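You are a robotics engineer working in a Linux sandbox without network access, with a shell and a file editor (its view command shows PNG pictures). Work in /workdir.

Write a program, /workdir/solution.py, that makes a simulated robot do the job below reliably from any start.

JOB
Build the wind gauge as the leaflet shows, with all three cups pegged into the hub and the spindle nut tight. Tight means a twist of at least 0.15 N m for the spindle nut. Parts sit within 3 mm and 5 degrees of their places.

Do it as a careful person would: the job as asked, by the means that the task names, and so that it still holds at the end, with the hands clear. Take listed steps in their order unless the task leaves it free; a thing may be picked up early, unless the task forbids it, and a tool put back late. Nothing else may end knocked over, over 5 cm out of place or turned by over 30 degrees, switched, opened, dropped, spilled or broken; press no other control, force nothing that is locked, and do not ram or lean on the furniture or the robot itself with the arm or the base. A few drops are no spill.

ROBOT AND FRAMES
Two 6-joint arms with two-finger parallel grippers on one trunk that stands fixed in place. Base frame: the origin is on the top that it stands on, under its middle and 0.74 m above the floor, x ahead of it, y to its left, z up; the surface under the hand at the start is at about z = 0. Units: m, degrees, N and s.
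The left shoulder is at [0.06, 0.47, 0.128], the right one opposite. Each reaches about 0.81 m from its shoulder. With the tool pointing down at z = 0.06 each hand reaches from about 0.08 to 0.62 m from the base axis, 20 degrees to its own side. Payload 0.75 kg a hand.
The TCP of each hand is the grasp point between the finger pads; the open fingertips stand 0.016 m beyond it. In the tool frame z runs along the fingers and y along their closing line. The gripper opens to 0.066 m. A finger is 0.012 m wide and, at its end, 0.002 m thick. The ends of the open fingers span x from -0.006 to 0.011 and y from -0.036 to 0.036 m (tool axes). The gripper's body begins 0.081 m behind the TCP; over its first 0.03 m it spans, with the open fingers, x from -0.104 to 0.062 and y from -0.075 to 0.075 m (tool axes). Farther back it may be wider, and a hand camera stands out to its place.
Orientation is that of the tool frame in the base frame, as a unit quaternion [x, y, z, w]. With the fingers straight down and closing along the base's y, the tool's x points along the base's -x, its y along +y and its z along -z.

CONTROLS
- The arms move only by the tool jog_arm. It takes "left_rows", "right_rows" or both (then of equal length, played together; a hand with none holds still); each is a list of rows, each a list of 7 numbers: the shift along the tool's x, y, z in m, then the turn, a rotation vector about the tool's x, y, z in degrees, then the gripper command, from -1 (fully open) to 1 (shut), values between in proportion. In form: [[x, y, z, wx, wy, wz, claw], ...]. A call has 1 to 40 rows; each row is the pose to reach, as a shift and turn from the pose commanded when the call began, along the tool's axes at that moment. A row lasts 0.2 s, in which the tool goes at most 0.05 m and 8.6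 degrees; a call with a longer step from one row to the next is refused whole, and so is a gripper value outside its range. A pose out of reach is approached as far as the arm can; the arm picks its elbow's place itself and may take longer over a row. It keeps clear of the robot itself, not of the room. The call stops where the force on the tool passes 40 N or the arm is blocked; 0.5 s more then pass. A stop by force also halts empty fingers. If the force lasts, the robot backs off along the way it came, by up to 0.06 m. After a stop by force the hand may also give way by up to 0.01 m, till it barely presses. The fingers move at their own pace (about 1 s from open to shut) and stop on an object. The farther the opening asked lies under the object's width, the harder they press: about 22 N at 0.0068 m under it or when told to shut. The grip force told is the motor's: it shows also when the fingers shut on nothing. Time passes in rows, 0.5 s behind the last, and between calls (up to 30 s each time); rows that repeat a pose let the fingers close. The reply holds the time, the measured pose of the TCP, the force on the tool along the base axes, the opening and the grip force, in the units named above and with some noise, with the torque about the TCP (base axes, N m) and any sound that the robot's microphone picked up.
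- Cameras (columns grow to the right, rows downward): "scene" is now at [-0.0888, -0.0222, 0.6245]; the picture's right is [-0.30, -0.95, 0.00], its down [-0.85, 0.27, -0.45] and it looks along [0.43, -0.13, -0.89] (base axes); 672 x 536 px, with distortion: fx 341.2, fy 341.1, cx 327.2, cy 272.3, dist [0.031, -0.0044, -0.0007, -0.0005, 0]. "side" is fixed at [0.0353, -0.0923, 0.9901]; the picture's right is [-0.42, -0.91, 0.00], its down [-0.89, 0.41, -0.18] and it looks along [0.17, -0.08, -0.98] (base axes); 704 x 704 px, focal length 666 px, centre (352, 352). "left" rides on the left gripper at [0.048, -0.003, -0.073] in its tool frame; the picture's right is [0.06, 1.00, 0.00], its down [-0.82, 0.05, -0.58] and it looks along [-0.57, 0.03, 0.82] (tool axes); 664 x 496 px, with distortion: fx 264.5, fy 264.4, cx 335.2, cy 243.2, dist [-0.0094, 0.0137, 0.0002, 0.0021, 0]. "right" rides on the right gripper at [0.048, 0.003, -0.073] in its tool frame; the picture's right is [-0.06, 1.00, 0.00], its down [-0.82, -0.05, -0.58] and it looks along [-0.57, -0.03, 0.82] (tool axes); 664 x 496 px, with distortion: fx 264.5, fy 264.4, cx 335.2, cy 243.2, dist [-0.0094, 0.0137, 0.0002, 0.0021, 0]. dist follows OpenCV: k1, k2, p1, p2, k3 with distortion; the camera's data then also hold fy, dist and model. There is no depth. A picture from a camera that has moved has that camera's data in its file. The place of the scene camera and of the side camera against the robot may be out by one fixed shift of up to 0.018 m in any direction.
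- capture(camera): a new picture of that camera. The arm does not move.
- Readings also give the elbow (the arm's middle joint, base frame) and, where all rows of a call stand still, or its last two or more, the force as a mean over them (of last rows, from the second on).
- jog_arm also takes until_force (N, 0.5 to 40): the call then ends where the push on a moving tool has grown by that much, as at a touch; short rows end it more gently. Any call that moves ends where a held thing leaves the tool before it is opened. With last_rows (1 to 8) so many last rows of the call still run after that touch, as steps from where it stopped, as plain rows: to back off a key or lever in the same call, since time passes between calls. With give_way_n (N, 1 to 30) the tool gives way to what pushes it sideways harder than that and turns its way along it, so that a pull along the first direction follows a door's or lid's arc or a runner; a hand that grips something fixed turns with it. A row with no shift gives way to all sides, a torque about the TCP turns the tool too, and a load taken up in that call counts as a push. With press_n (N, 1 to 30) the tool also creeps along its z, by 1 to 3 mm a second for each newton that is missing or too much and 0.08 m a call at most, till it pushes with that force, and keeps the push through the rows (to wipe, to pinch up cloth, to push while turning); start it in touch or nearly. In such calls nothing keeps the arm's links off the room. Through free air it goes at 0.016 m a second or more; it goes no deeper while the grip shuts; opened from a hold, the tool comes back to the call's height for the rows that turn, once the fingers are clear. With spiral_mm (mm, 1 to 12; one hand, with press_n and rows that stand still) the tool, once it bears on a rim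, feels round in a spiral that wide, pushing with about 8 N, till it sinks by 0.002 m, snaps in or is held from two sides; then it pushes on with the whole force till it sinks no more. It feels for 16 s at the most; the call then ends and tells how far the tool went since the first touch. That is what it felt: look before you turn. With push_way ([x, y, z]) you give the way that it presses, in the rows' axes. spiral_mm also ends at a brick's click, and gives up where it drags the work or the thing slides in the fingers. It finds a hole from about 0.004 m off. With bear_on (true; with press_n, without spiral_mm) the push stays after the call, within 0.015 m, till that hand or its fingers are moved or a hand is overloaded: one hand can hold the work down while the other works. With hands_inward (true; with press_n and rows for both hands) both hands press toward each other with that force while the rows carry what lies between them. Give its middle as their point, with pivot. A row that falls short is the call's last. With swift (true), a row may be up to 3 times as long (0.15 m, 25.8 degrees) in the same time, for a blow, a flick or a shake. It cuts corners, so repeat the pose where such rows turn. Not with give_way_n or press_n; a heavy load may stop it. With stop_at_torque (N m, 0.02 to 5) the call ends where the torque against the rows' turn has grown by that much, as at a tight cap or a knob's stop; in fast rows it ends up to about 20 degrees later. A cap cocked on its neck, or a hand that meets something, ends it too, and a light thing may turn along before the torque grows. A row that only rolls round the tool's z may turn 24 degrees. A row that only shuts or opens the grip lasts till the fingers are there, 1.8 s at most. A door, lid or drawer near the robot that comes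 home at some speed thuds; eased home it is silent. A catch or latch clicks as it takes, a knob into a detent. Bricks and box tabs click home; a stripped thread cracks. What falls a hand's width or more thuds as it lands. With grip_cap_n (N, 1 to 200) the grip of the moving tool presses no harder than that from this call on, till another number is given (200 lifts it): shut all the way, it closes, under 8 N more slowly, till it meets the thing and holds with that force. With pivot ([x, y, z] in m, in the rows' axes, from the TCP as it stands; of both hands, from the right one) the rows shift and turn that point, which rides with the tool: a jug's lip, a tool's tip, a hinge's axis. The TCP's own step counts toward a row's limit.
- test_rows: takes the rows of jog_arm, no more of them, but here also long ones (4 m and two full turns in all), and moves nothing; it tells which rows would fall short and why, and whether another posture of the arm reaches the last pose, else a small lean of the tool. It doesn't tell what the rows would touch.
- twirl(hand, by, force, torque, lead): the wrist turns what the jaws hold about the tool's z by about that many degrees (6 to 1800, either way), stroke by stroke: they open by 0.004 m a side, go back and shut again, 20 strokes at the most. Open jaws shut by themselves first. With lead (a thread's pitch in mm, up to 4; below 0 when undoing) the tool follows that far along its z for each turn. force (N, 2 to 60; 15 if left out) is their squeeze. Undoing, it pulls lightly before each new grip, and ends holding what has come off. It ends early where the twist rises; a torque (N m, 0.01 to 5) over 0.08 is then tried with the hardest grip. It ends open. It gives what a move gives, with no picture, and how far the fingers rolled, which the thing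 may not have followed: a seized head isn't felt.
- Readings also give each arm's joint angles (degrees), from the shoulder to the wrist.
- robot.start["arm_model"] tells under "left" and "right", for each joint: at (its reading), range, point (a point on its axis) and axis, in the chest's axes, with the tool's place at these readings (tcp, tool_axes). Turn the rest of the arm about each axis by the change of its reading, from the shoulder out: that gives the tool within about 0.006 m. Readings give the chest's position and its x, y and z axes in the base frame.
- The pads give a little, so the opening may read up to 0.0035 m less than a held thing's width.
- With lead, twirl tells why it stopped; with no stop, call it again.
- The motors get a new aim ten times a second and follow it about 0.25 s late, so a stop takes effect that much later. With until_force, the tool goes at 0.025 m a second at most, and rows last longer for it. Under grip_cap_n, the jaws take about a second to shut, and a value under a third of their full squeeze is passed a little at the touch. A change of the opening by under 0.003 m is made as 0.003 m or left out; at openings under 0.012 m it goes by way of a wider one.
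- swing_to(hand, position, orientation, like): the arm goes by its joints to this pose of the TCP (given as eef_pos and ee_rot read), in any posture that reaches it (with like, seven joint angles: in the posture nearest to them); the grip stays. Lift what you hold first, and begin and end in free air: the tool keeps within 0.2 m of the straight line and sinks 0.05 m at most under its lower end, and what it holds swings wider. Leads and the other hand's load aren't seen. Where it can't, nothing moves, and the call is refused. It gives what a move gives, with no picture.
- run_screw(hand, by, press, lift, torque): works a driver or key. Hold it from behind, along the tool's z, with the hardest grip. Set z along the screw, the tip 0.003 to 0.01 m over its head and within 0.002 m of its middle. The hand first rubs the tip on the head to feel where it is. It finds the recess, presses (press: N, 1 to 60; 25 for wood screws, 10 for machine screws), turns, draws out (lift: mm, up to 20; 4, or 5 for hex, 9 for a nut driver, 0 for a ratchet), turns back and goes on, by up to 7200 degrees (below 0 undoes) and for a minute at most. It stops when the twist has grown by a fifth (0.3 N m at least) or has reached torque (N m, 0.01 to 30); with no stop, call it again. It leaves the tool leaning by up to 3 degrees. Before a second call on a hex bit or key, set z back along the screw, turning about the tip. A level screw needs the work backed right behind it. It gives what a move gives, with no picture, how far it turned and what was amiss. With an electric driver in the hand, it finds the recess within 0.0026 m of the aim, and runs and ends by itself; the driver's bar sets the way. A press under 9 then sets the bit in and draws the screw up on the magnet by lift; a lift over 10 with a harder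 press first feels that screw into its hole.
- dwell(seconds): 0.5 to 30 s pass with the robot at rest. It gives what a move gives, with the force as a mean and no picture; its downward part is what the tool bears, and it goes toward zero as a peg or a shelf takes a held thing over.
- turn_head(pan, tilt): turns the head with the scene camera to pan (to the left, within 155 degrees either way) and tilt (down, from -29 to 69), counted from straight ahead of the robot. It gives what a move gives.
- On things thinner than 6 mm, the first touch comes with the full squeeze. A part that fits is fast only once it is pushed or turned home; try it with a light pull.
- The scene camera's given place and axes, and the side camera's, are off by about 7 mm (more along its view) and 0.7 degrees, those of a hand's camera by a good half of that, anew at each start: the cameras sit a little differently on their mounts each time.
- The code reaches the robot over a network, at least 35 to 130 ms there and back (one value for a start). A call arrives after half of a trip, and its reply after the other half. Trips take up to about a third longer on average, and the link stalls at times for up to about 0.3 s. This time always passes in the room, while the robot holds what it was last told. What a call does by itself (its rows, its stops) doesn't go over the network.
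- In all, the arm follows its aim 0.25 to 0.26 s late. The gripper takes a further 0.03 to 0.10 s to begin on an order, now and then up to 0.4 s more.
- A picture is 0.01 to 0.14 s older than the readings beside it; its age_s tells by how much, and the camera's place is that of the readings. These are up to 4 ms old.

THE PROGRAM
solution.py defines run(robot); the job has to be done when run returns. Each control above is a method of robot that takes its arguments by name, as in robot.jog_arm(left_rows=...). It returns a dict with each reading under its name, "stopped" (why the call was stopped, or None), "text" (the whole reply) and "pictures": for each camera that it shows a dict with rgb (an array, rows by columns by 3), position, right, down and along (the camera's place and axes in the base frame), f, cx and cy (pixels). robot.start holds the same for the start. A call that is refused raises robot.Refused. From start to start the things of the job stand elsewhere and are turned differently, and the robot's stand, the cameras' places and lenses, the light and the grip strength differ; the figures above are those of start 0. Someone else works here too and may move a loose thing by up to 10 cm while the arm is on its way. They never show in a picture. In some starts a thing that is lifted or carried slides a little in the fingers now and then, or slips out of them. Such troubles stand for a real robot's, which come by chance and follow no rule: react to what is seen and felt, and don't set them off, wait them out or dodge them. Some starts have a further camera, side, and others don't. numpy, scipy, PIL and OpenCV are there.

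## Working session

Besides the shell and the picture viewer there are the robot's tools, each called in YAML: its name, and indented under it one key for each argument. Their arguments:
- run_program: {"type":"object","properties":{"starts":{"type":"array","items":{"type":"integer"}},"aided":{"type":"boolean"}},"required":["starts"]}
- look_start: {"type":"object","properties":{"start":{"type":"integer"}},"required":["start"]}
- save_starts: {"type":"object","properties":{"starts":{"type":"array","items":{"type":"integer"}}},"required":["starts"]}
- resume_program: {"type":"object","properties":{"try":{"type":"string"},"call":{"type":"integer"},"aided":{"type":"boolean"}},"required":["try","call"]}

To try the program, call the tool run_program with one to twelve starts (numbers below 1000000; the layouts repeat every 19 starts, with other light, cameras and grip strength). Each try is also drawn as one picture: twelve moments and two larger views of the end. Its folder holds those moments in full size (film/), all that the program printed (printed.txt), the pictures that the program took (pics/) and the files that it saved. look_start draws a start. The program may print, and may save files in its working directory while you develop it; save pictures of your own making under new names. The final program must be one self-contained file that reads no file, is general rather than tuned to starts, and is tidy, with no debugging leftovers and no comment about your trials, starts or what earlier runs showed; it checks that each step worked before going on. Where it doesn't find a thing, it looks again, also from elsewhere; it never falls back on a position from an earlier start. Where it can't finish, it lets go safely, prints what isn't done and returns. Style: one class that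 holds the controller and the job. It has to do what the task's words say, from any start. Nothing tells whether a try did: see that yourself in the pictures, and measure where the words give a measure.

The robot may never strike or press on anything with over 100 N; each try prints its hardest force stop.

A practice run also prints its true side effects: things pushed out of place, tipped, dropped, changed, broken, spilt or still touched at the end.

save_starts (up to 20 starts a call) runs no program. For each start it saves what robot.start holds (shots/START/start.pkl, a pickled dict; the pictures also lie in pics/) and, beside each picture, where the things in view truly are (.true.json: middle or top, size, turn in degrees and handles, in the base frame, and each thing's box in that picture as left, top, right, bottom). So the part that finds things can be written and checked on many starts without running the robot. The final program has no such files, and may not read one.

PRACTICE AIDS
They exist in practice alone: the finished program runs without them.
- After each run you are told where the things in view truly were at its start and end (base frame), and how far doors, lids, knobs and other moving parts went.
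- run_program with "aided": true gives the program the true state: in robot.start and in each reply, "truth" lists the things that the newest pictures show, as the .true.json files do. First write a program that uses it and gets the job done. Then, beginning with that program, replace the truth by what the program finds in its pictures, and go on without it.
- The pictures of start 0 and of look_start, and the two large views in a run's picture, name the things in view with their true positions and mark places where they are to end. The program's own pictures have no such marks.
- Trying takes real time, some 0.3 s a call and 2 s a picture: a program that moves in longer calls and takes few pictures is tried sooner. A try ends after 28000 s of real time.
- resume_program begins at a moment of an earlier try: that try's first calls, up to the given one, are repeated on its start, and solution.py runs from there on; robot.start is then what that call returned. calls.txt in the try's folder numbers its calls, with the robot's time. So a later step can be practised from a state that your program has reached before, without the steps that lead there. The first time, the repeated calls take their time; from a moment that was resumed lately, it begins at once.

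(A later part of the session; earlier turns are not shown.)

```bash
cd /workdir && cat src/g_handling.py src/h_job.py
```

```text
    # ------------------------------------------------------------ handling the parts

    def pick(self, plan):
        """Goes to a part, correcting its place on the way, and grips it."""
        arm, thing, grasp = plan.arm, plan.thing, plan.grasp
        back = lambda distance: thing.T @ grasp.T @ shift(-distance * Z)
        self.travel(arm, plan.q)
        self.forget(thing)
        for distance, opening, reach in ((0.07, OPEN, 14), (0.03, wide(grasp.width), 3)):
            self.set_jaws(arm, opening)
            self.settle(arm, back(distance), distance / 25)
            view = self.look(arm)
            T = self.search(thing, [view], [thing.T], grid(span(reach, 1), span(reach, 1), [0]) * MM)[0][1]
            lean = 2 if tilt(T) > 0.5 else 0.01
            T, share = self.refine(thing, T, [view], (2, 2, 0.6, lean, lean, 4), (4, 3, 2, 2))
            log_fit('pick', thing, [view], share, gap(thing.T, T) * U, T=T)
            if share < max(0.5 - 0.05 * self.setbacks, 0.3):
                raise Setback(f'the {thing.kind} is no longer where it was')
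            thing.T = T
        self.settle(arm, back(0.012), 0.8 * MM, 4)
        self.settle(arm, back(0), 1.2 * MM, 2)
        log('at grasp', gap(back(0), self.tool(arm)) * U)
        self.grip(arm, grasp.width)
        self.things.append(thing)
        arm.held, arm.hold = thing, inv(self.tool(arm)) @ thing.T
        arm.hold[1, 3] -= apply(arm.hold @ grasp.T, PAD)[1]

    def lift(self, arm):
        thing = arm.held
        on_spindle = thing.kind != 'cup' and norm(thing.T[:2, 3] - self.foot.T[:2, 3]) < 0.015
        self.slide(arm, shift(max(0.03, on_spindle * (SPINDLE_TIP + 0.015 - thing.T[2, 3])) * Z) @ self.tool(arm), 0.03)
        self.sight_load(arm, self.look(arm))

    def sight_load(self, arm, view):
        """Sees how the held part sits in the fingers."""
        thing, tool = arm.held, self.tool(arm)
        fit = lambda T: self.refine(thing, T, [view], (1.5, 0.4, 0.8, 1, 3, 1), (5, 3, 2, 2), tool[:3, :3])
        T, share = fit(tool @ arm.hold)
        if share < 0.8:
            swung = [tool @ shift(PAD) @ pose(about(Y, a)) @ shift(-PAD) @ arm.hold for a in span(30, 5)]
            found = self.search(thing, [view], swung, grid(span(9, 1), [0], span(7, 1)) * MM @ tool[:3, :3].T)
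            T, share = max([(T, share + 0.1)] + [fit(T) for _, T in found[:3]], key=lambda f: f[1])
        log_fit('load', thing, [view], share, gap(arm.hold, inv(tool) @ T) * U, T=T)
        if share > 0.5:
            arm.hold = inv(tool) @ T

    def let_go(self, arm, leave):
        """Opens the fingers, keeps them evenly beside the part and takes them away."""
        thing, arm.held, held_at = arm.held, None, self.tool(arm)
        thing.T = held_at @ arm.hold
        self.set_jaws(arm, wide(arm.opening))
        aside = (inv(self.tool(arm)) @ held_at)[1, 3]
        log('opened', (inv(held_at) @ self.tool(arm))[:3, 3] / MM)
        if abs(aside) > 1.5 * MM:
            self.slide(arm, self.tool(arm) @ shift(aside * Y))
        self.slide(arm, leave)
        log('left', gap(leave, self.tool(arm)) * U)

    def set_aside(self, arm):
        """Puts the held part down in a free place: the right way up, or else on its side, or else upside down."""
        thing, points, best = arm.held, self.obstacles(), (np.inf, None, None)
        up = arm.hold[:3, :3] @ (BOWL_UP[2] if thing.kind == 'cup' else Z)
        rests = ((0, 0), (170, 5)) if thing.kind == 'cup' else ((0, 0), (86, 25), (180, 50))
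        for rank, place in enumerate(self.free_places(arm)[:8]):
            for yaw, lean in grid(np.arange(0, 360, 30), span(65, 5)):
                R = down(yaw, lean)
                corners = apply(arm.hold, thing.shape.V) @ R.T
                T = pose(R, place - np.r_[(corners.min(0) + corners.max(0))[:2] / 2, corners[:, 2].min() - 1.5 * MM])
                own = rank + min(cost + ((angle(R @ up, Z) - rest) / 8) ** 2 for rest, cost in rests) + self.whim()
                if own < best[0]:
                    cost, q = self.effort(arm, [shift(0.06 * Z) @ T, T, T @ shift(-0.05 * Z)], points, wide(arm.opening), best[0] - own)
                    best = best if q is None else (own + cost, q, T)
        _, q, T = best
        if q is None:
            raise Setback(f'there is no place to put the {thing.kind} down')
        self.travel(arm, q)
        self.sight_load(arm, self.look(arm))
        corners = apply(T @ arm.hold, thing.shape.V)
        T = shift((1.5 * MM - np.min(corners[:, 2] - self.ground(corners, 0))) * Z) @ T
        self.settle(arm, shift(0.012 * Z) @ T, 1.5 * MM, 3)
        self.settle(arm, T, 1.2 * MM, 2)
        self.let_go(arm, T @ shift(-0.05 * Z))
        self.forget(thing)
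        self.inspect(thing.kind, apply(thing.T, thing.shape.heart), None)

    def lower(self, arm, goal, height):
        """Lowers the held part from that height over the goal, feeling round where it bears on a rim. Tells whether it got there."""
        start, felt = height, 0
        enough = 3.2 * MM if arm.held.kind in ('cup', 'nut') else 5 * MM
        while height > 0:
            height = max(height - (3 * MM if start - height < 0.032 or height < 0.008 else 6 * MM), 0)
            self.slide(arm, shift(height * Z) @ goal, 0.02)
            left = self.tool(arm)[2, 3] - goal[2, 3]
            if left > max(height + 2.8 * MM, enough):
                log('blocked', left / MM, height / MM)
                if felt == 2:
                    break
                felt += 1
                self.jog(arm, [arm.aim] * 2, press_n=6, spiral_mm=4, push_way=(-arm.aim[2, :3]).tolist())
                height = self.tool(arm)[2, 3] - goal[2, 3]
                log('felt', gap(goal, self.tool(arm)) * U)
                self.restate_aim(arm, self.joints(arm))
                log('eased', gap(goal, self.tool(arm)) * U, self.robot.last[arm.hand + '_contact_force'])
                if height > left - 1.5 * MM:
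                    break
                goal = shift(gap(goal, self.tool(arm))[:3] * [1, 1, 0]) @ goal
        log('lowered', arm.held.kind, (self.tool(arm)[2, 3] - goal[2, 3]) / MM)
        return self.tool(arm)[2, 3] - goal[2, 3] < enough

    def put_on(self, arm):
        """Brings the held part over the spindle or a socket, as the hand's camera shows it, and lowers it there."""
        thing = arm.held
        for _ in range(4):
            _, q, seat = self.best_seat(arm, thing.kind, arm.hold, self.seats(thing))
            if seat is None:
                break
            planned = self.way_in(thing.kind, seat.T, arm.hold)
            self.travel(arm, q)
            self.settle(arm, planned[0], 2 * MM, 3)
            view = self.look(arm)
            self.sight_load(arm, view)
            self.find_turn([view], 24)
            T = self.register(view) @ (self.nearest_seat(thing.kind, seat.T) if thing.kind == 'cup' else seat.T)
            _, high, over, there, leave = self.way_in(thing.kind, T, arm.hold)
            if norm(gap(planned[3], there)[3:]) > 10 * DEG:
                continue
            height = RIMS[thing.kind] + 4 * MM - PARTS[thing.kind].seat
            self.slide(arm, high)
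            self.settle(arm, over, 1.5 * MM, 3)
            self.settle(arm, shift(height * Z) @ there, 0.4 * MM)
            log_truth('over', arm)
            if self.lower(arm, there, height):
                return self.let_go(arm, leave)
            self.slide(arm, high, 0.03)
        self.set_aside(arm)
        raise Setback(f'the {thing.kind} had to be put down for a better hold')

    def push_home(self, arm):
        """Lowers a part that was stuck on its way down."""
        thing, tool = arm.held, self.tool(arm)
        height = max(thing.T[2, 3] - PARTS[thing.kind].seat, 3 * MM)
        self.lower(arm, shift(-height * Z) @ tool, height)
        self.let_go(arm, self.way_in(thing.kind, self.tool(arm) @ arm.hold, arm.hold)[-1])

    # ------------------------------------------------------------ checking the gauge

    def register(self, view):
        """Sets a view right against the gauge, and refines the rotor's turn. Gives the move that the gauge seemed to have made."""
        seen = [t for t in self.things if t.fitted and t.kind in ('foot', 'bearing', 'hub', 'cap')]
        top = apply(self.foot.T, 0.1 * Z)
        across = unit(np.cross(top - view.T[:3, 3], view.T[:3, 1]))
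        shifts = grid(span(10, 1), span(10, 1)) * MM @ [across, unit(np.cross(top - view.T[:3, 3], across))]
        score = sum(self.scores(t, [view], [t.T], shifts)[0] for t in seen) - 5 * norm(shifts)
        whole = lambda x: shift(top + shifts[score.argmax()]) @ nudge(np.r_[x[:5], 0]) @ shift(-top)
        place = lambda x, t: inv(view.T) @ whole(x) @ self.spin(x[5] / DEG * (t.kind == 'hub')) @ t.T
        terms = [(view, t.shape, lambda x, t=t: place(x, t), self.blockers(view, t)) for t in seen]
        x, share = fit_edges(terms, np.array([1.5, 1.5, 1.5, 0.6, 0.6, 4]) * np.repeat([MM, DEG], 3), (6, 4, 3, 2, 2))
        view.T = inv(whole(x)) @ view.T
        self.note_turn(x[5] / DEG)
        log_fit('gauge', None, [view], share, (apply(whole(x), top) - top) / MM, x[3:] / DEG)
        if share < 0.45:
            raise Setback('the gauge is not where it was')
        return whole(x)

    def turning(self):
        """The hub and the cups on it, also those that are not yet known to sit right."""
        return self.rotor() + [t for t in self.doubtful() if t.kind == 'cup']

    def note_turn(self, degrees):
        for thing in self.turning():
            thing.T = self.spin(degrees) @ thing.T

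    def find_turn(self, views, reach):
        """Finds roughly how far the rotor has turned."""
        rotor, things = self.turning(), self.things
        turns = span(reach if 1 < len(rotor) < 4 else min(reach, 60), 3)
        self.things = [t for t in things if not any(t is part for part in rotor)]
        score = sum(self.scores(t, views, [self.spin(by) @ t.T for by in turns], STILL)[:, 0] for t in rotor)
        self.things = things
        log('rotor turned', turns[np.argmax(score - 0.06 * np.abs(turns) / reach)], np.max(score))
        self.note_turn(turns[np.argmax(score - 0.06 * np.abs(turns) / reach)])

    def view_gauge(self):
        """Looks at the gauge from two sides, and finds it and its rotor's turn anew."""
        point = apply(self.foot.T, 0.11 * Z)
        aim = np.mean([point] + [apply(t.T, t.shape.middle) for t in self.doubtful()], axis=0)
        views = []
        for _ in range(2):
            views.append(self.look_at(aim, views, slant=42, away=0.14))
        best = self.search(self.foot, views, [self.foot.T], grid(span(30, 2), span(30, 2), [0]) * MM)[0][1]
        if norm(gap(self.foot.T, best)[:3]) > 5 * MM:
            self.move_gauge(best @ inv(self.foot.T))
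        self.find_turn(views, 180)
        M = shift(np.mean([apply(self.register(view), point) - point for view in views], axis=0) * [1, 1, 0])
        self.move_gauge(M)
        for view in views:
            view.T = M @ view.T
        return views

    def check_gauge(self):
        """Brings the record of what sits on the gauge up to date."""
        views, expected = self.view_gauge(), [t.kind for t in self.doubtful()]
        for cup in self.parts('cup', True):
            shown = np.mean([outline(v, cup.shape, inv(v.T) @ cup.T, self.blockers(v, cup)).shown for v in views])
            score = self.search(cup, views, [cup.T], grid(*[span(6, 2)] * 3) * MM)[0][0]
            log('cup seen', shown, score)
            if shown > 0.4 and score < 0.25 * shown:
                self.forget(cup)
        for thing in self.doubtful():
            self.forget(thing)
        for kind in self.undone():
            if self.lacks(kind) and kind in expected + self.undone()[:1]:
                self.confirm(kind, views)

    def confirm(self, kind, views):
        """Looks for a further part of this kind on the gauge, and notes whether it sits right."""
        thing = Record(kind=kind, shape=SHAPES[kind], fitted=False)
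        if kind == 'cup':
            poses = [T @ pose(about(Y, droop)) for T in self.free_sockets() for droop in (0, 4)]
            shifts = grid(span(2, 2), span(2, 2), np.arange(-2, 20, 2))
        else:
            poses = [self.foot.T @ pose(about(Z, yaw), PARTS[kind].seat * Z) for yaw in range(0, 120 if kind == 'hub' else 1, 6)]
            shifts = grid([0], [0], np.arange(-8 if kind == 'nut' else 0, (SPINDLE_TIP - PARTS[kind].seat) / MM + 1))
        found = [self.search(thing, views, poses, some * MM)[0] for some in (shifts, shifts[shifts[:, 2] <= 0])]
        thing.T, share = max([self.refine(thing, T, views, (1, 1, 2, 3, 3, 5), (4, 3, 2, 2)) for _, T in found], key=lambda fit: fit[1])
        seat = self.nearest_seat(kind, thing.T)
        off = gap(seat, thing.T)
        log_fit('confirm', thing, views, share, [f[0] for f in found], off * U)
        if found[0][0] > 0.15 and share > 0.5:
            thing.fitted = bool(norm(off[:2]) < 3.5 * MM and off[2] < 2.7 * MM and (tilt(thing.T) < 7 or kind in ('bearing', 'nut')))
            if thing.fitted:
                thing.T = shift(off[2] * Z * (kind == 'nut')) @ seat
            self.things.append(thing)

    # ------------------------------------------------------------ turning about the spindle

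    def reach_down(self, tips, yaws, by, opening, pivot=0.0):
        """Brings a hand down over the spindle, its fingertips at that height, at one of the yaws from which it can roll on by so much."""
        best, points = (np.inf,), self.obstacles(*self.rotor())
        for arm in self.arms.values():
            for yaw in yaws:
                path = [pose(down(yaw - a), apply(self.foot.T, (tips + 0.016) * Z)) @ shift(-pivot * X) for a in np.linspace(0, by, 9)]
                path.insert(0, shift((SPINDLE_TIP + 0.025 - tips) * Z) @ path[0])
                cost, q = self.effort(arm, path, points, opening, best[0])
                best = best if q is None else (cost, arm, q, *path[:2])
        if len(best) == 1:
            raise Setback('no hand reaches straight down to the spindle')
        _, arm, q, above, T = best
        self.travel(arm, q)
        self.set_jaws(arm, opening)
        self.settle(arm, above, 1.5 * MM, 3)
        T = pose(T[:3, :3], apply(self.register(self.look(arm)), T[:3, 3]))
        self.settle(arm, shift(0.008 * Z) @ T, 0.8 * MM, 4)
        self.settle(arm, T, 0.8 * MM, 3)
        return arm, T

    def back_off(self, arm, distance):
        """Draws the hand back along its fingers, or straight up with a load, as far as the arm reaches."""
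        way = Z if arm.held else -self.tool(arm)[:3, 2]
        goals = [shift(d * way) @ self.tool(arm) for d in np.arange(distance, 0, -0.01)]
        goal = next((T for T in goals if (q := posture_near(arm.base, T, self.joints(arm))) is not None
                     and np.abs(q - self.joints(arm)).max() < 50 * DEG), None)
        if goal is not None:
            self.slide(arm, goal, 0.04)

    def turn_rotor(self, degrees):
        """Turns the rotor by the hub's boss or, once the cups hide that, by pushing a cup's arm with the fingertips."""
        if self.free_sockets():
            width, yaws = PARTS['hub'].width, [heading(T[:3, 0]) + side for T in self.free_sockets() for side in (-90, 90)]
            arm, _ = self.reach_down(PARTS['hub'].seat + 0.024, yaws, -degrees, wide(width), PAD[0])
            self.grip(arm, width)
            self.roll(arm, -degrees, PAD[0])
            self.set_jaws(arm, wide(width))
        else:
            yaws, sweep = [heading(cup.T[:3, 0]) - 35 * np.sign(degrees) for cup in self.parts('cup', True)], degrees + 25 * np.sign(degrees)
            arm, _ = self.reach_down(PARTS['cup'].seat + 0.012, yaws, -sweep, 0, 0.05)
            self.roll(arm, -sweep, 0.05)
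            self.roll(arm, 12 * np.sign(degrees), 0.05)
        self.note_turn(degrees)
        self.back_off(arm, 0.06)
        self.check_gauge()

    def tighten(self):
        """Runs the nut down stroke by stroke, then turns it on in small steps till the twist is high enough."""
        width = PARTS['nut'].width
        opening = wide(width)
        arm, T = self.reach_down(0.142, range(0, 360, 5), STROKE, opening)
        friction, twists = [], []
        for _ in range(6):
            self.roll(arm, 3)
            friction.append(arm.twist)
        log('friction', friction)
        first = self.joints(arm)[5] - 18 * DEG
        for _ in range(20):
            self.roll(arm, (first - self.joints(arm)[5]) / DEG)
            self.settle(arm, T, 0.8 * MM, 3)
            self.grip(arm, width)
            self.slide(arm, shift(-1.5 * MM * Z) @ self.tool(arm))
            seated = self.roll(arm, STROKE, stop_at_torque=0.05)['stopped']
            log_truth('stroke', arm, seated, arm.twist)
            self.set_jaws(arm, opening)
            if seated:
                self.roll(arm, (first - self.joints(arm)[5]) / DEG)
                self.settle(arm, T @ shift(-PAD[0] * X), 0.6 * MM)
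                self.grip(arm, width)
                twists.append(self.feel_twist(arm, np.mean(friction[1:])))
                self.set_jaws(arm, opening)
                if twists[-1] >= FIRM or np.sum(np.array(twists) > (TIGHT + FIRM) / 2 - 0.01) >= 3:
                    break
        self.back_off(arm, 0.04)
        if max(twists, default=0) < TIGHT:
            raise Setback('the nut does not come tight')
        self.parts('nut', True)[0].fitted = False
        self.check_gauge()
        if self.undone():
            raise Setback(f'the {self.undone()[0]} does not sit right')
        if self.parts('nut', True)[0].T[2, 3] > NUT_DOWN:
            raise Setback('the nut is not down on the cap')
        self.tight = True

    def feel_twist(self, arm, friction):
        """Turns on in small steps till the twist is firm. Gives the highest twist felt."""
        felt = []
        while len(felt) < 2 or len(felt) < 12 and np.mean(felt[-2:]) < FIRM:
            self.roll(arm, 2.5, PAD[0])
            felt.append(arm.twist - friction)
        log_truth('twist', arm, felt)
        return np.max(np.convolve(felt, [0.5, 0.5], 'valid'))
    # ------------------------------------------------------------ the job

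    def undone(self):
        """The kinds of the parts still to be fitted, in the leaflet's order."""
        return [kind for i, kind in enumerate(ORDER) if ORDER[:i + 1].count(kind) > len(self.parts(kind, True))]

    def make_room(self, first):
        """Moves the parts that the finished rotor would keep a hand from, but for the one that is fitted first."""
        rotor = apply(self.foot.T, lathe(*[(r, z) for r in (60, 90, 116) for z in (96, 120, 145)], n=60) * MM)
        for thing in [t for t in self.things if t.kind in PARTS and not t.fitted and t is not first and norm(t.T[:2, 3] - self.foot.T[:2, 3]) < 0.3]:
            points = self.obstacles(thing)
            now, later = self.picks(thing, points), self.picks(thing, np.vstack([points, rotor]))
            log('room', thing.kind, now and now[0].cost, later and later[0].cost)
            if now and (not later or later[0].cost > now[0].cost + 6):
                self.move_away(now[0])

    def move_away(self, plan):
        self.pick(plan)
        self.lift(plan.arm)
        self.set_aside(plan.arm)

    def uncover(self):
        """Takes the cap off again, as no cup goes in under it."""
        cap = self.parts('cap', True)[0]
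        picks = self.picks(cap, self.obstacles(cap))
        if self.parts('nut', True) or not picks:
            raise Setback('a cup is missing under the cap')
        cap.fitted = False
        self.move_away(picks[0])

    def fit(self, kind):
        """Takes one step toward fitting a part of this kind."""
        if kind == 'cup' and self.parts('cap', True):
            self.uncover()
        self.survey()
        if not self.parts(kind, False):
            raise Setback(f'the {kind} is not to be seen')
        thing = min(self.parts(kind, False), key=lambda t: norm(t.T[:2, 3] - self.foot.T[:2, 3]) + (tilt(t.T) < 45) + self.whim() / 10)
        if kind == 'cup' and not self.parts('cup', True) and not self.setbacks:
            self.make_room(thing)
        off = gap(self.nearest_seat(kind, thing.T), thing.T)
        stuck = norm(off[:2]) < 5 * MM and 0.07 < thing.T[2, 3] < RIMS[kind] - 2 * MM and tilt(thing.T) < 15
        plan = self.plan(thing, [0] if stuck else span(150, 15))
        if plan and plan.seat and plan.seat.turn:
            self.turn_rotor(plan.seat.turn)
            plan = self.plan(thing)
        if plan is None:
            if self.parts('cup', True):
                self.turn_rotor(50)
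            self.forget(thing)
            raise Setback(f'no hand can get at the {kind}')
        log('plan', kind, plan.arm.hand, plan.cost, plan.total, plan.q / DEG, plan.grasp.T[:3, 2])
        self.pick(plan)
        if stuck:
            self.push_home(plan.arm)
        else:
            self.lift(plan.arm)
            self.put_on(plan.arm)
        before = len(self.undone())
        self.check_gauge()
        if len(self.undone()) >= before:
            raise Setback(f'the {kind} does not sit right')

    def free_hands(self):
        """Takes the hands out of the work and puts down what they hold."""
        for arm in self.arms.values():
            if not arm.parked:
                if not arm.held and arm.claw == 1 and arm.opening > 3 * MM:
                    self.set_jaws(arm, min(arm.opening + 0.016, OPEN))
                self.back_off(arm, 0.08)
                if arm.held:
                    self.set_aside(arm)

    def recover(self):
        """Finds out how things stand after a setback."""
        self.free_hands()
        if self.calibrated:
            try:
                self.check_gauge()
            except Setback:
                self.find_foot()
                self.check_gauge()

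    def build(self):
        troubled, total = False, 0
        while not self.tight and self.setbacks < 8 and total < 25:
            try:
                if troubled:
                    self.recover()
                    troubled = False
                if not self.calibrated:
                    self.calibrate()
                    self.calibrated = True
                    self.survey()
                elif self.undone():
                    self.fit(self.undone()[0])
                else:
                    self.tighten()
                self.setbacks = 0
                log_state(self)
            except (Setback, self.robot.Refused) as why:
                print('Setback:', why)
                troubled, total, self.setbacks = True, total + 1, self.setbacks + 1
        self.finish()

    def finish(self):
        """Lets go, takes the hands clear and tells how the job stands."""
        try:
            if not self.tight:
                self.free_hands()
            for arm in self.arms.values():
                self.park(arm)
        except (Setback, self.robot.Refused) as why:
            print('The hands could not be taken clear:', why)
        if self.tight:
            print('The wind gauge is built and its nut is tight.')
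        else:
            print('Not done:', ', '.join([f'fitting the {kind}' for kind in self.undone()] + ['tightening the nut']))


def run(robot):
    WindGaugeBuilder(robot).build()
```

```bash
cd /workdir && cat off.py ed.py build.py t60.py lg.sh; cat harness.py; ls ex runs | head -120
```

```text
"""Offline access to the whole program: off.load(run, call) gives a builder from a snapshot; off.view(run, n) a saved view."""
import glob, pickle, re, numpy as np, cv2
parts = [open(f).read().strip('\n') for f in sorted(glob.glob('/workdir/src/*.py'))]
text = parts[0]
for p in parts[1:]:
    text += ('\n\n' if p.startswith('    ') else '\n\n\n') + p
def log(*a):
    if VERBOSE: print("  ", *a)
def log_fit(tag, thing, views, share, *a, **k): log(tag, round(share, 2), *[np.round(x, 2).tolist() for x in a])
def log_truth(*a): pass
VERBOSE = True
exec(text, globals())
np.set_printoptions(precision=1, suppress=True, linewidth=200)
U = np.array([1e3] * 3 + [57.3] * 3)
NAMES = {'wind gauge foot': 'foot', 'rotor hub': 'hub', 'wind cup': 'cup', 'rain cap': 'cap', 'spindle nut': 'nut', 'ball bearing': 'bearing'}
def folder(run): return min(glob.glob(f'/workdir/runs/{run}*'), key=len)
def load(run, call=None):
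    if call is None: call = min(int(re.findall(r'state(\d+)', f)[0]) for f in glob.glob(folder(run) + '/state*.pkl'))
    b = WindGaugeBuilder.__new__(WindGaugeBuilder)
    b.__dict__.update(pickle.load(open(f'{folder(run)}/state{call}.pkl', 'rb')))
    for t in b.things: t.shape = SHAPES[t.kind]
    for a in b.arms.values(): a.base = getattr(a, 'base', SHOULDER[a.hand])
    return b
def view(run, n):
    d = pickle.load(open(f'{folder(run)}/view{n}.pkl', 'rb'))
    v = Record(**d, maps={}); v.rgb = cv2.imdecode(d['rgb'], 1).astype(np.float32)
    v.blockers = [(FINGER, inv(v.mount) @ F) for F in fingers(v.opening)]
    v.tool = v.T @ inv(v.mount)
    return v
def zoom(v, items, point, half=40, k=6, blockers=None):
    c = project(v, apply(inv(v.T), point)).astype(int) - half
    im = np.clip(255 * (np.maximum(v.rgb[..., ::-1], 0) / 255) ** 0.6, 0, 255).astype(np.uint8)
    im = cv2.warpAffine(im, np.float32([[k, 0, -(c[0] - 0.5) * k - 0.5], [0, k, -(c[1] - 0.5) * k - 0.5]]), (2 * half * k,) * 2, flags=cv2.INTER_CUBIC)
    for shape, T in items:
        l = outline(v, shape, inv(v.T) @ T, v.blockers if blockers is None else blockers)
        for p, o in zip(l.uv, l.outer):
            cv2.circle(im, tuple((((p - c + 0.5) * k - 0.5) * 16).astype(int)), 20, (0, 255, 255) if o else (255, 255, 0), -1, cv2.LINE_AA, 4)
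    return im
import glob
def sub(f,a,b,n=1):
    f=glob.glob(f'/workdir/src/{f}_*.py')[0] if len(f)==1 else f
    s=open(f).read(); assert s.count(a)>=1,(f,a); assert n!=1 or s.count(a)==1,(f,a,s.count(a)); open(f,'w').write(s.replace(a,b))
def method(f,name,new):
    """Replaces a whole method or function."""
    import re
    f=glob.glob(f'/workdir/src/{f}_*.py')[0]; s=open(f).read()
    m=re.search(r'^((?: *@\w+\n)?)( *)def '+name+r'\(.*?\n(?=\n+\2\S|\n+[^ \n]|\n*\Z)',s,flags=re.S|re.M); assert m,name
    open(f,'w').write(s[:m.start()]+new.lstrip('\n')+s[m.end():] if new.strip() else s[:m.start()]+s[m.end():].lstrip('\n'))
"""build.py final | dev [stop=N] [from=run:call] [ex=script.py]: concatenates src into solution.py."""
import sys, glob, base64, zlib, re
parts = [open(f).read().strip('\n') for f in sorted(glob.glob('/workdir/src/*.py'))]
text = parts[0]
for p in parts[1:]:
    text += ('\n\n' if p.startswith('    ') else '\n\n\n') + p
text += '\n'
opt = dict(a.split('=') for a in sys.argv[2:])
if sys.argv[1] == 'final':
    text = re.sub(r'^ *log(_\w+)?\(.*\n', '', text, flags=re.M)
else:
    text += f"STOP = {opt.get('stop')}\n"
    if 'from' in opt:
        run, call = opt['from'].split(':')
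        d = glob.glob(f'/workdir/runs/{run}*/state{call}.pkl')[0]
        text += f"STATE = {base64.b64encode(zlib.compress(open(d, 'rb').read()))!r}\nSTATE_CALL = {call}\n"
    text += open('/workdir/harness.py').read()
    if 'ex' in opt: text += open(opt['ex']).read()
open('/workdir/solution.py', 'w').write(text)
compile(text, 'solution.py', 'exec')
print(len(text.split('\n')), 'lines')
from off import *
b = load('038_start71365', 220)
thing = [t for t in b.parts('cup', False) if tilt(t.T) > 45][0]
print(thing.T.round(3))
points = b.obstacles(thing)
rows = []
for g in grasps('cup'):
    T = thing.T @ g.T
    if T[2, 2] > -0.55: continue
    for arm in b.arms.values():
        path = [T @ shift(-0.07 * Z), T @ shift(-0.03 * Z), T, shift(0.03 * Z) @ T]
        for q in postures(arm.base, path[0]):
            qs = [posture_near(arm.base, P, q) for P in path]
            if any(x is None for x in qs): continue
            rows.append((arm.hand, round(g.cost, 1), T[:3, 2].round(2), (np.min([b.clearance(arm, x, points, wide(g.width)) for x in qs], 0) / MM).round(1), (b.clearance(arm, qs[2], points, 0.016) / MM).round(1)))
for r in rows[:14]: print(*r)
#!/bin/bash
# lg.sh RUN START [pattern to drop]
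grep -v -E " (${3:-way|sighting|glance|pick|at grasp|shut|resync|stroke|gauge|rotor turned|snapshot|friction}) " /workdir/runs/$1_start$2/log.txt | sed -E "s/; the commanded pose.*//; s/\('foot'.*//; s/ \| stopped in row 2.*//" | cut -c1-${W:-150}


# ---- development only
import pickle, base64, zlib, traceback, time
np.set_printoptions(precision=1, suppress=True, linewidth=200)
U = np.array([1e3] * 3 + [57.3] * 3)
NAMES = {'wind gauge foot': 'foot', 'rotor hub': 'hub', 'wind cup': 'cup', 'rain cap': 'cap', 'spindle nut': 'nut', 'ball bearing': 'bearing', 'wind gauge leaflet': 'leaflet'}
B = None
LOG = open('log.txt', 'w')
class Spy:
    def __init__(self, robot):
        self.r, self.start, self.Refused, self.n, self.last, self.truth = robot, robot.start, robot.Refused, 0, robot.start, robot.start.get('truth')
    def __getattr__(self, name):
        def f(**k):
            self.n += 1
            try: r = getattr(self.r, name)(**k)
            except self.Refused as e:
                self.n -= 1; log('REFUSED', name, str(e)[:300], k if name != 'jog_arm' else ''); raise
            if 'clock' in r: self.last = r
            if r.get('truth'): self.truth = r['truth']
            extra = [l for l in r['text'].split('\n') if not l.startswith(('left_', 'right_', 'clock', 'chest', 'head', 'left joints', 'right joints', 'stops so far')) and l.strip()] if name != 'capture' else []
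            if extra: log('TEXT', name, ' | '.join(extra)[:300])
            if 'clock' in r:
                for h in SIDE:
                    if r[h + '_contact_force'][2] > 17 or norm(r[h + '_contact_force']) > 27: log('FORCE', name, h, r[h + '_contact_force'])
            return r
        return f
def fmt(a):
    if isinstance(a, list): return '[' + ' '.join(map(fmt, a)) + ']'
    if isinstance(a, np.floating): a = float(a)
    if isinstance(a, float): return f'{a:.2f}'
    return str(a)
def log(*a):
    print(B.robot.n if B else 0, *map(fmt, a), file=LOG, flush=True)
def truth_of(kind, p):
    c = [th for th in (B.robot.truth or []) if NAMES.get(th['name']) == kind]
    return min(c, key=lambda th: norm(np.array(th['centre']) - p), default=None)
def centre(thing, T):
    c = thing.shape.middle.copy()
    if thing.kind == 'hub': c[:2] = 0
    return apply(T, c)
def log_fit(tag, thing, views, share, *more, T=None):
    err = ''
    if thing is not None:
        T = thing.T if T is None else T
        th = truth_of(thing.kind, centre(thing, T))
        err = f'{thing.kind} at {centre(thing, T) / MM} tilt {tilt(T):.0f}'
        if th: err += f" err {(centre(thing, T) - th['centre']) / MM} t{th['tilt']}"
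    log(tag, err, 'share', float(share), *more)
    for i, v in enumerate(views): overlay(B, v, f'{tag}{i}', thing, T)
def log_truth(tag, arm, *more):
    if B.robot.truth:
        B.robot.truth = B.robot.r.capture(camera='scene').get('truth'); B.robot.n += 1
    out = []
    for kind in ([arm.held.kind] if arm.held else ['nut']) + ['foot']:
        th = truth_of(kind, B.tool(arm)[:3, 3])
        if th: out.append((kind, th['centre'], th['yaw'], th['tilt']))
    log(tag, B.tool(arm)[:3, 3] / MM, *more, *out)
def overlay(b, view, name, thing=None, T=None):
    items = [(t, b.tool(a) @ a.hold if (a := next((a for a in b.arms.values() if a.held is t), None)) else t.T) for t in b.things if t is not thing]
    if thing is not None: items.append((thing, T))
    im = np.clip(255 * (np.maximum(view.rgb[..., ::-1], 0) / 255) ** 0.7, 0, 255).astype(np.uint8)
    im = cv2.resize(im, None, fx=2, fy=2, interpolation=cv2.INTER_CUBIC)
    items += [(Record(shape=SHAPES['board']), Tb) for Tb in b.boards]
    for t, T in items:
        l = outline(view, t.shape, inv(view.T) @ T, b.blockers(view, t))
        for p, o in zip(l.uv, l.outer):
            cv2.circle(im, tuple((((p + 0.5) * 2 - 0.5) * 16).astype(int)), 14, ((0, 255, 255) if o else (255, 255, 0)) if t is thing or thing is None else (255, 0, 255), -1, cv2.LINE_AA, 4)
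    cv2.putText(im, f'{b.robot.n} {name}', (330, 60), 0, 1.0, (255, 0, 0), 2)
    cv2.imwrite(f'o{b.robot.n:04d}_{name}.jpg', im, [1, 85])
def log_state(b):
    d = {k: v for k, v in b.__dict__.items() if k != 'robot'}
    shapes = [t.shape for t in b.things]
    for t in b.things: t.shape = None
    pickle.dump(d, open(f'state{b.robot.n}.pkl', 'wb'))
    for t, s in zip(b.things, shapes): t.shape = s
    log('snapshot', b.undone(), 'clock', b.robot.last.get('clock'), 'cpu', time.process_time())
    if STOP is not None and len(b.undone()) <= STOP: raise SystemExit
_look = WindGaugeBuilder.look
def look(self, arm):
    v = _look(self, arm)
    pickle.dump(dict(T=v.T, K=v.K, dist=v.dist, rgb=cv2.imencode('.png', np.clip(v.rgb, 0, 255).astype(np.uint8))[1], hand=arm.hand, read=v.read, offset=arm.offset, mount=arm.mount, opening=v.opening, truth=self.robot.truth), open(f'view{self.robot.n}.pkl', 'wb'))
    return v
WindGaugeBuilder.look = look
_print = print
def restore(robot):
    b = WindGaugeBuilder.__new__(WindGaugeBuilder)
    b.__dict__.update(pickle.loads(zlib.decompress(base64.b64decode(STATE))))
    b.robot = Spy(robot); b.robot.n = STATE_CALL
    for t in b.things: t.shape = SHAPES[t.kind]
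    for a in b.arms.values(): a.base = getattr(a, 'base', SHOULDER[a.hand])
    if 'clock' in robot.start: b.note(robot.start)
    return b
_init = Setback.__init__
Setback.__init__ = lambda self, *a: (log('SETBACK', *a), _init(self, *a))[1]
def run(robot):
    global B
    B = restore(robot) if 'STATE' in globals() else WindGaugeBuilder(Spy(robot))
    try: (globals().get('experiment') or WindGaugeBuilder.build)(B)
    except SystemExit: pass
    except Exception: print(traceback.format_exc()[-900:]); log(traceback.format_exc())
ex:
common.py
e1.py
e10.py
e11.py
e2.py
e3.py
e4.py
e5.py
e6.py
e7.py
e8.py
e9.py
hook.py
press.py
stuck.py
torque.py
torque2.py
toss.py
uncover.py

runs:
002_start1
003_start0
004_start0
004_start4
004_start5
005_start0
005_start4
006_start4
006_start7
007_start0
007_start5
008_start0
009_start0
010_start0
011_start0
012_start0
013_start0
014_start0
015_start0
016_start0
017_start0
018_start0
019_start0
020_start0
021_start0
022_start0
023_start0
023_start15
023_start5
023_start8
024_start0
025_start0
026_start1
026_start15
026_start2
026_start3
026_start4
026_start6
026_start7
026_start8
027_start0
027_start10
027_start11
027_start12
027_start13
027_start14
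027_start16
027_start17
027_start18
027_start5
027_start9
028_start13
029_start17
030_start13
031_start20
031_start21
031_start22
031_start23
031_start24
031_start25
031_start26
031_start27
031_start30
031_start33
031_start34
031_start35
032_start13
033_start13
034_start13
035_start10764
035_start15558
035_start19298
035_start21858
035_start33617
035_start40653
035_start60024
035_start70926
035_start74442
035_start76879
035_start78069
035_start89537
036_start60024
037_start60024
038_start106632
038_start114990
038_start211500
038_start265195
038_start314203
038_start384639
038_start450535
038_start71365
038_start755477
038_start756539
038_start834894
038_start917372
```

```bash
cd /workdir && cp -r src old/src_ctx8 && python3 t60.py; W=170 ./lg.sh 038 71365 | head -120
```

```text
[[ 0.8  0.   0.5  0.4]
 [ 0.5  0.  -0.8  0.2]
 [-0.   1.   0.   0. ]
 [ 0.   0.   0.   1. ]]
left 0.0 [-0.1 -0.1 -1. ] [-0.9 32.6 17.3] [-0.6 32.6 17.4]
left 0.1 [ 0.1  0.  -1. ] [-0.7 35.2 16.5] [-0.6 35.2 16.5]
left 0.3 [-0.2 -0.1 -1. ] [-1.1 32.6 16.8] [-0.8 32.6 16.8]
left 0.3 [-0.2 -0.1 -1. ] [-1.1 32.6 16.8] [-0.8 32.6 16.8]
left 0.4 [ 0.2  0.1 -1. ] [-0.5 29.  15.7] [-0.8 29.  15.8]
left 0.4 [ 0.2  0.1 -1. ] [-0.5 29.  15.7] [-0.8 29.  15.8]
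left 0.9 [-0.4 -0.2 -0.9] [-1.3 28.1 16.3] [-1.1 28.1 16.4]
left 0.9 [-0.4 -0.2 -0.9] [-1.3 28.1 16.3] [-1.1 28.1 16.4]
left 1.1 [ 0.4  0.2 -0.9] [-0.3 18.6 15.2] [-0.8 18.6 15.3]
left 1.1 [ 0.4  0.2 -0.9] [-0.3 18.6 15.2] [-0.8 18.6 15.3]
left 1.8 [-0.5 -0.3 -0.8] [-1.6 28.1 16.1] [-1.  28.1 16.1]
left 2.1 [ 0.5  0.3 -0.8] [-0.2  7.2 15. ] [-0.7  7.2 15. ]
left 2.1 [ 0.5  0.3 -0.8] [-0.2  7.2 15. ] [-0.7  7.2 15. ]
left 3.0 [-0.1 -0.1 -1. ] [-1.1 32.6 16.4] [-0.9 32.6 16.5]
6 leaflet leaflet at [594.2 -52.1 132.5] tilt 0 share 0.00
43 cal 12 [0.6 0.9 0.9 1.3 1.1] [330.2 -53.4] [ 0.1 -0.1  0.5 -2.8 -0.4  0.9 -0.   2.1  0.5  1.   0.1 -0.6] [-0.3 -0.2  0.2  0.1  2.6  0.4  0.  -2.1 -0.7  0.2  0.1 -0.9]
43 cal 12 [0.7 0.8 0.8 0.6 0.9] [330.  -53.7] [ 0.1 -0.1  0.4 -2.8 -0.4  0.9 -0.1  2.   0.2  0.  -0.1 -0.2] [-0.3 -0.1  0.2  0.1  2.6  0.4  0.1 -2.  -0.4  0.1  0.  -0.4]
46 leaflet leaflet at [597.5 -49.4 132.5] tilt 0 share 0.00
46 again [-0. -0.  0.]
55 inspect cup at [117.7 -35.9   6.3] tilt 89 share 0.94 [0.94 0.94 0.57 0.50 0.48 0.47 0.49 0.47 0.37 0.30] 0.66 0.76
64 inspect cup at [334.7 179.8  28.7] tilt 1 share 0.72 [0.72 0.68 0.37 0.26 0.37 0.23 0.25 0.36 0.19 0.23] 0.65 0.71
71 inspect cup at [453.4 230.   20.7] tilt 89 share 0.87 [0.88 0.87 0.44 0.48 0.41 0.61 0.49 0.50 0.34 0.29] 0.61 0.74
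78 inspect hub at [ 305.7 -288.2   22.6] tilt 0 share 0.89 [0.88 0.75 0.36 0.32 0.21 0.26 0.19 0.29 0.22 0.24 0.24 0.23 0.16 0.14] 0.64 0.71
84 inspect cap at [ 198.  -297.4   15. ] tilt 0 share 0.88 [0.82 0.88 0.88 0.88 0.16 0.19] 0.50 0.58
90 inspect nut at [ 192.  -162.8    5.7] tilt 0 share 0.93 [0.94 0.57 0.85 0.55 0.57 0.53 0.72 0.54 0.36 0.25] 0.59 0.70
96 inspect bearing at [ 343.1 -153.8    5.9] tilt 0 share 0.82 [0.83 0.23 0.30 0.35 0.46 0.30 0.27] 0.55 0.77
96 plan bearing right 2.32 4.74 [ 36.7  10.5 106.6  22.1  56.8 -78. ] [-0.1  0.3 -0.9]
108 load bearing at [ 342.7 -153.7   34.9] tilt 1 share 0.82 [-0.1  0.1 -0.4 -0.3  0.2  0.1]
112 load bearing at [328.9 -14.2 177.9] tilt 0 share 0.86 [ 0.1 -0.  -0.2  0.   0.1  0. ]
118 over [328.9 -54.1 177.9]
126 blocked 54.77 51.00
127 TEXT jog_arm the right tool went since the first touch: [0.001, 0.0002, -0.0004]
127 felt [ 2.7  1.2 -1.3  0.3 -0.1 -1.9]
128 eased [ 2.5  1.  -1.1  0.2 -0.  -2. ] [-1.20 -1.10 -2.00]
128 lowered bearing -1.09
129 opened [ 0.5 -1.1 -0.6]
130 left [-1.3  0.7  2.   0.3  0.1  0. ]
137 confirm bearing at [330.  -53.8  85.9] tilt 1 share 0.91 [0.52 0.52] [ 0.1 -0.2 -1.  -0.7  0.1  0. ]
137 plan hub right 0.00 0.00 [ 36.3  -5.7 118.3   0.   67.4  95.3] [ 0.  0. -1.]
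148 load hub at [ 306.5 -287.9   55.7] tilt 1 share 0.87 [-0.5 -0.3 -0.2 -0.  -0.5 -0.1]
151 load hub at [295.2 -73.8 187.7] tilt 1 share 0.76 [ 0.1  0.1 -0.2 -0.4  0.   0.1]
157 over [328.4 -56.  193. ]
174 lowered hub -0.10
175 opened [-0.2  1.1  0.3]
176 left [-1.6 -0.7  1.7  0.2  0.   0.1]
183 confirm hub at [330.7 -54.3 108. ] tilt 0 share 0.90 [0.65 0.65] [ 0.2  0.2 -1.6 -0.1  0.2 -0. ]
183 room cup 0.45 0.66
183 room cup [] []
183 room cap 0.00 0.00
183 room nut 0.00 3.87
183 plan cup right 4.21 5.49 [ 73.1  15.8  99.2  21.7  60.4 100.1] [-0.6 -0.8 -0. ]
195 load cup at [117.8 -36.7  39.2] tilt 90 share 0.89 [ 0.5 -0.3 -0.5 -0.6  0.3 -0.5]
198 load cup at [260.8 -76.3 172.7] tilt 0 share 0.87 [-0.2  0.2  0.7  0.7 -0.5  0.1]
203 over [280.  -58.7 138.6]
210 lowered cup -0.05
211 opened [-1.7  0.8 -0.2]
212 left [-0.9  0.6  2.6  0.3 -0.1  0.1]
220 confirm cup at [267.  -41.4 115.8] tilt 4 share 0.89 [0.68 0.68] [ 1.5  0.1 -0.2 -0.6 -4.  -0.1]
241 cup seen 0.84 0.47
241 SETBACK no hand can get at the cup
249 cup seen 0.82 0.52
249 confirm cup at [395.3 -74.5 116.7] tilt 4 share 0.08 [0.03 0.01] [ 2.4  2.2  0.4  1.2  3.6 -0.2]
249 confirm cup at [395.3 -74.5 116.7] tilt 4 share 0.08 [0.03 0.01] [ 2.4  2.2  0.4  1.2  3.6 -0.2]
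259 inspect cup at [453.3 229.4  21. ] tilt 90 share 0.85 [0.85 0.85 0.85 0.44 0.49 0.51 0.49 0.42 0.85 0.44] 0.59 0.71
277 cup seen 0.86 0.54
277 SETBACK no hand can get at the cup
284 cup seen 0.59 0.32
284 confirm cup at [384.2 -24.5 123.1] tilt 0 share 0.05 [0.04 0.03] [-1.6 -3.   3.7  0.4  0.3  1.5]
284 confirm cup at [384.2 -24.5 123.1] tilt 0 share 0.05 [0.04 0.03] [-1.6 -3.   3.7  0.4  0.3  1.5]
293 inspect cup at [453.7 229.7  20.8] tilt 90 share 0.83 [0.83 0.82 0.63 0.83 0.43 0.82 0.37 0.23 0.40 0.40] 0.59 0.79
313 cup seen 0.76 0.49
313 SETBACK no hand can get at the cup
320 cup seen 0.80 0.46
320 confirm cup at [342.    9.7 137.3] tilt 1 share 0.10 [0.07 0.03] [-1.  -0.3 18.3 -0.3  0.6 -1. ]
320 confirm cup at [342.    9.7 137.3] tilt 1 share 0.10 [0.07 0.03] [-1.  -0.3 18.3 -0.3  0.6 -1. ]
329 inspect cup at [453.5 229.4  20.7] tilt 90 share 0.86 [0.86 0.86 0.45 0.86 0.53 0.31 0.79 0.44 0.86 0.41] 0.59 0.73
352 cup seen 0.77 0.52
352 SETBACK no hand can get at the cup
359 cup seen 0.68 0.45
359 confirm cup at [287.4  -1.7 135.1] tilt 1 share 0.00 [0.01 0.00] [-2.2  1.7 16.5 -0.7 -0.6 -0.2]
359 confirm cup at [287.4  -1.7 135.1] tilt 1 share 0.00 [0.01 0.00] [-2.2  1.7 16.5 -0.7 -0.6 -0.2]
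368 inspect cup at [453.3 229.8  20.8] tilt 89 share 0.88 [0.88 0.88 0.44 0.53 0.41 0.33 0.38 0.46 0.37 0.61] 0.59 0.72
393 cup seen 0.71 0.47
393 SETBACK no hand can get at the cup
400 cup seen 0.78 0.48
400 confirm cup at [ 361.5 -112.8  128.1] tilt 5 share 0.02 [0.02 0.01] [-2.  -1.8 12.3  3.6  2.8 -0.2]
400 confirm cup at [ 361.5 -112.8  128.1] tilt 5 share 0.02 [0.02 0.01] [-2.  -1.8 12.3  3.6  2.8 -0.2]
411 inspect cup at [453.2 229.1  21.1] tilt 89 share 0.82 [0.82 0.82 0.53 0.82 0.69 0.53 0.69 0.51 0.82 0.47] 0.63 0.74
411 plan cup left 8.46 inf [-48.   15.8  96.1  26.1  65.4 -90.6] [ 0.4 -0.9 -0. ]
423 load cup at [454.1 228.4  50.4] tilt 90 share 0.84 [-0.2 -0.2 -0.2  0.2  0.  -0.3]
427 load cup at [434.  361.9  72.4] tilt 91 share 0.85 [-0.3  0.2  0.7 -0.1 -0.9  0.3]
430 opened [ 0.5 -0.7  0.9]
431 left [-0.2 -0.2 -0.  -0.2  0.1 -0.1]
438 inspect cup at [436.1 362.5   7. ] tilt 90 share 0.82 [0.82 0.56 0.52 0.82 0.42 0.41 0.38 0.44 0.23 0.33] 0.65 0.76
438 SETBACK the cup had to be put down for a better hold
445 cup seen 0.71 0.44
470 cup seen 0.82 0.52
470 plan cup left 0.65 5.01 [ -6.   28.3  79.  -11.9  89.6 145.2] [ 0.1 -1.  -0. ]
483 load cup at [436.4 361.8  37.8] tilt 89 share 0.81 [-0.1  0.5 -0.3  0.1 -0.1  0.3]
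488 load cup at [329.8  -2.5 175.4] tilt 1 share 0.85 [ 0.2 -0.4 -0.   0.6 -0.  -0.6]
498 over [337.   -8.7 142.4]
505 lowered cup 0.49
506 opened [ 1.5 -0.8  0.2]
507 left [-0.6 -0.4  0.8 -0.1 -0.2 -0. ]
515 cup seen 0.84 0.59
515 confirm cup at [361.6   2.9 117.3] tilt 4 share 0.79 [0.64 0.61] [-0.8 -1.2  1.  -3.1  2.1 -0.7]
538 cup seen 0.79 0.47
538 cup seen 0.82 0.57
538 plan cup left 0.99 1.25 [-50.8  20.   87.5   9.7  83.5  38.2] [-0.2  0.  -1. ]
553 load cup at [333.7 178.1  59.3] tilt 1 share 0.84 [-0.6  0.1 -0.7  0.7 -0.1  0.2]
556 load cup at [306.1   5.  184.7] tilt 1 share 0.75 [-0.1  0.3  0.6 -0.1 -0.9  0.2]
562 over [289.4 -26.  149.7]
566 blocked 12.30 8.30
567 TEXT jog_arm the left tool went since the first touch: [-0.0036, 0.0009, -0.0177]
567 felt [-3.6  0.2 -5.5 -0.4 -0.4  0.3]
568 eased [-3.5  0.3 -5.5 -0.4 -0.4  0.3] [0.00 0.50 -1.20]
568 lowered cup -5.53
569 opened [ 0.1  0.  -0.1]
570 left [-2.5  1.5 -1.9  0.2  0.2  0. ]
577 cup seen 0.63 0.49
577 cup seen 0.63 0.43
577 confirm cup at [279.   -8.1 118.2] tilt 4 share 0.09 [0.08 0.07] [-3.   1.4  1.6 -1.9 -3.  -1.5]
577 SETBACK the cup does not sit right
584 cup seen 0.84 0.62
584 cup seen 0.77 0.52
584 confirm cup at [277.9  -8.9 117.9] tilt 3 share 0.06 [0.05 0.04] [-2.1  2.4  1.1 -1.6 -2.9  0.4]
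595 inspect cup at [322.5 -48.   45. ] tilt 2 share 0.50 [0.13 0.50 0.28 0.24 0.28 0.39 0.38 0.37 0.07 0.11] 0.23 0.30
606 inspect cup at [328.9 -35.6  46.1] tilt 5 share 0.41 [0.38 0.41 0.19 0.27 0.17 0.26 0.17 0.24 0.10 0.15] 0.23 0.34
646 SETBACK the cup is not to be seen
653 cup seen 0.85 0.63
653 cup seen 0.92 0.62
653 confirm cup at [280.4 -11.  116.3] tilt 4 share 0.09 [0.07 0.06] [ 0.2 -0.1  0.2 -2.3 -3.4  0. ]
665 inspect cup at [328.3 -35.7  44.4] tilt 5 share 0.42 [0.32 0.31 0.42 0.22 0.29 0.26 0.22 0.14 0.10 0.11] 0.24 0.30
676 inspect cup at [302.5 -57.6  45.1] tilt 4 share 0.28 [0.24 0.23 0.23 0.15 0.28 0.17 0.19 0.20 0.09 0.14] 0.24 0.34
```

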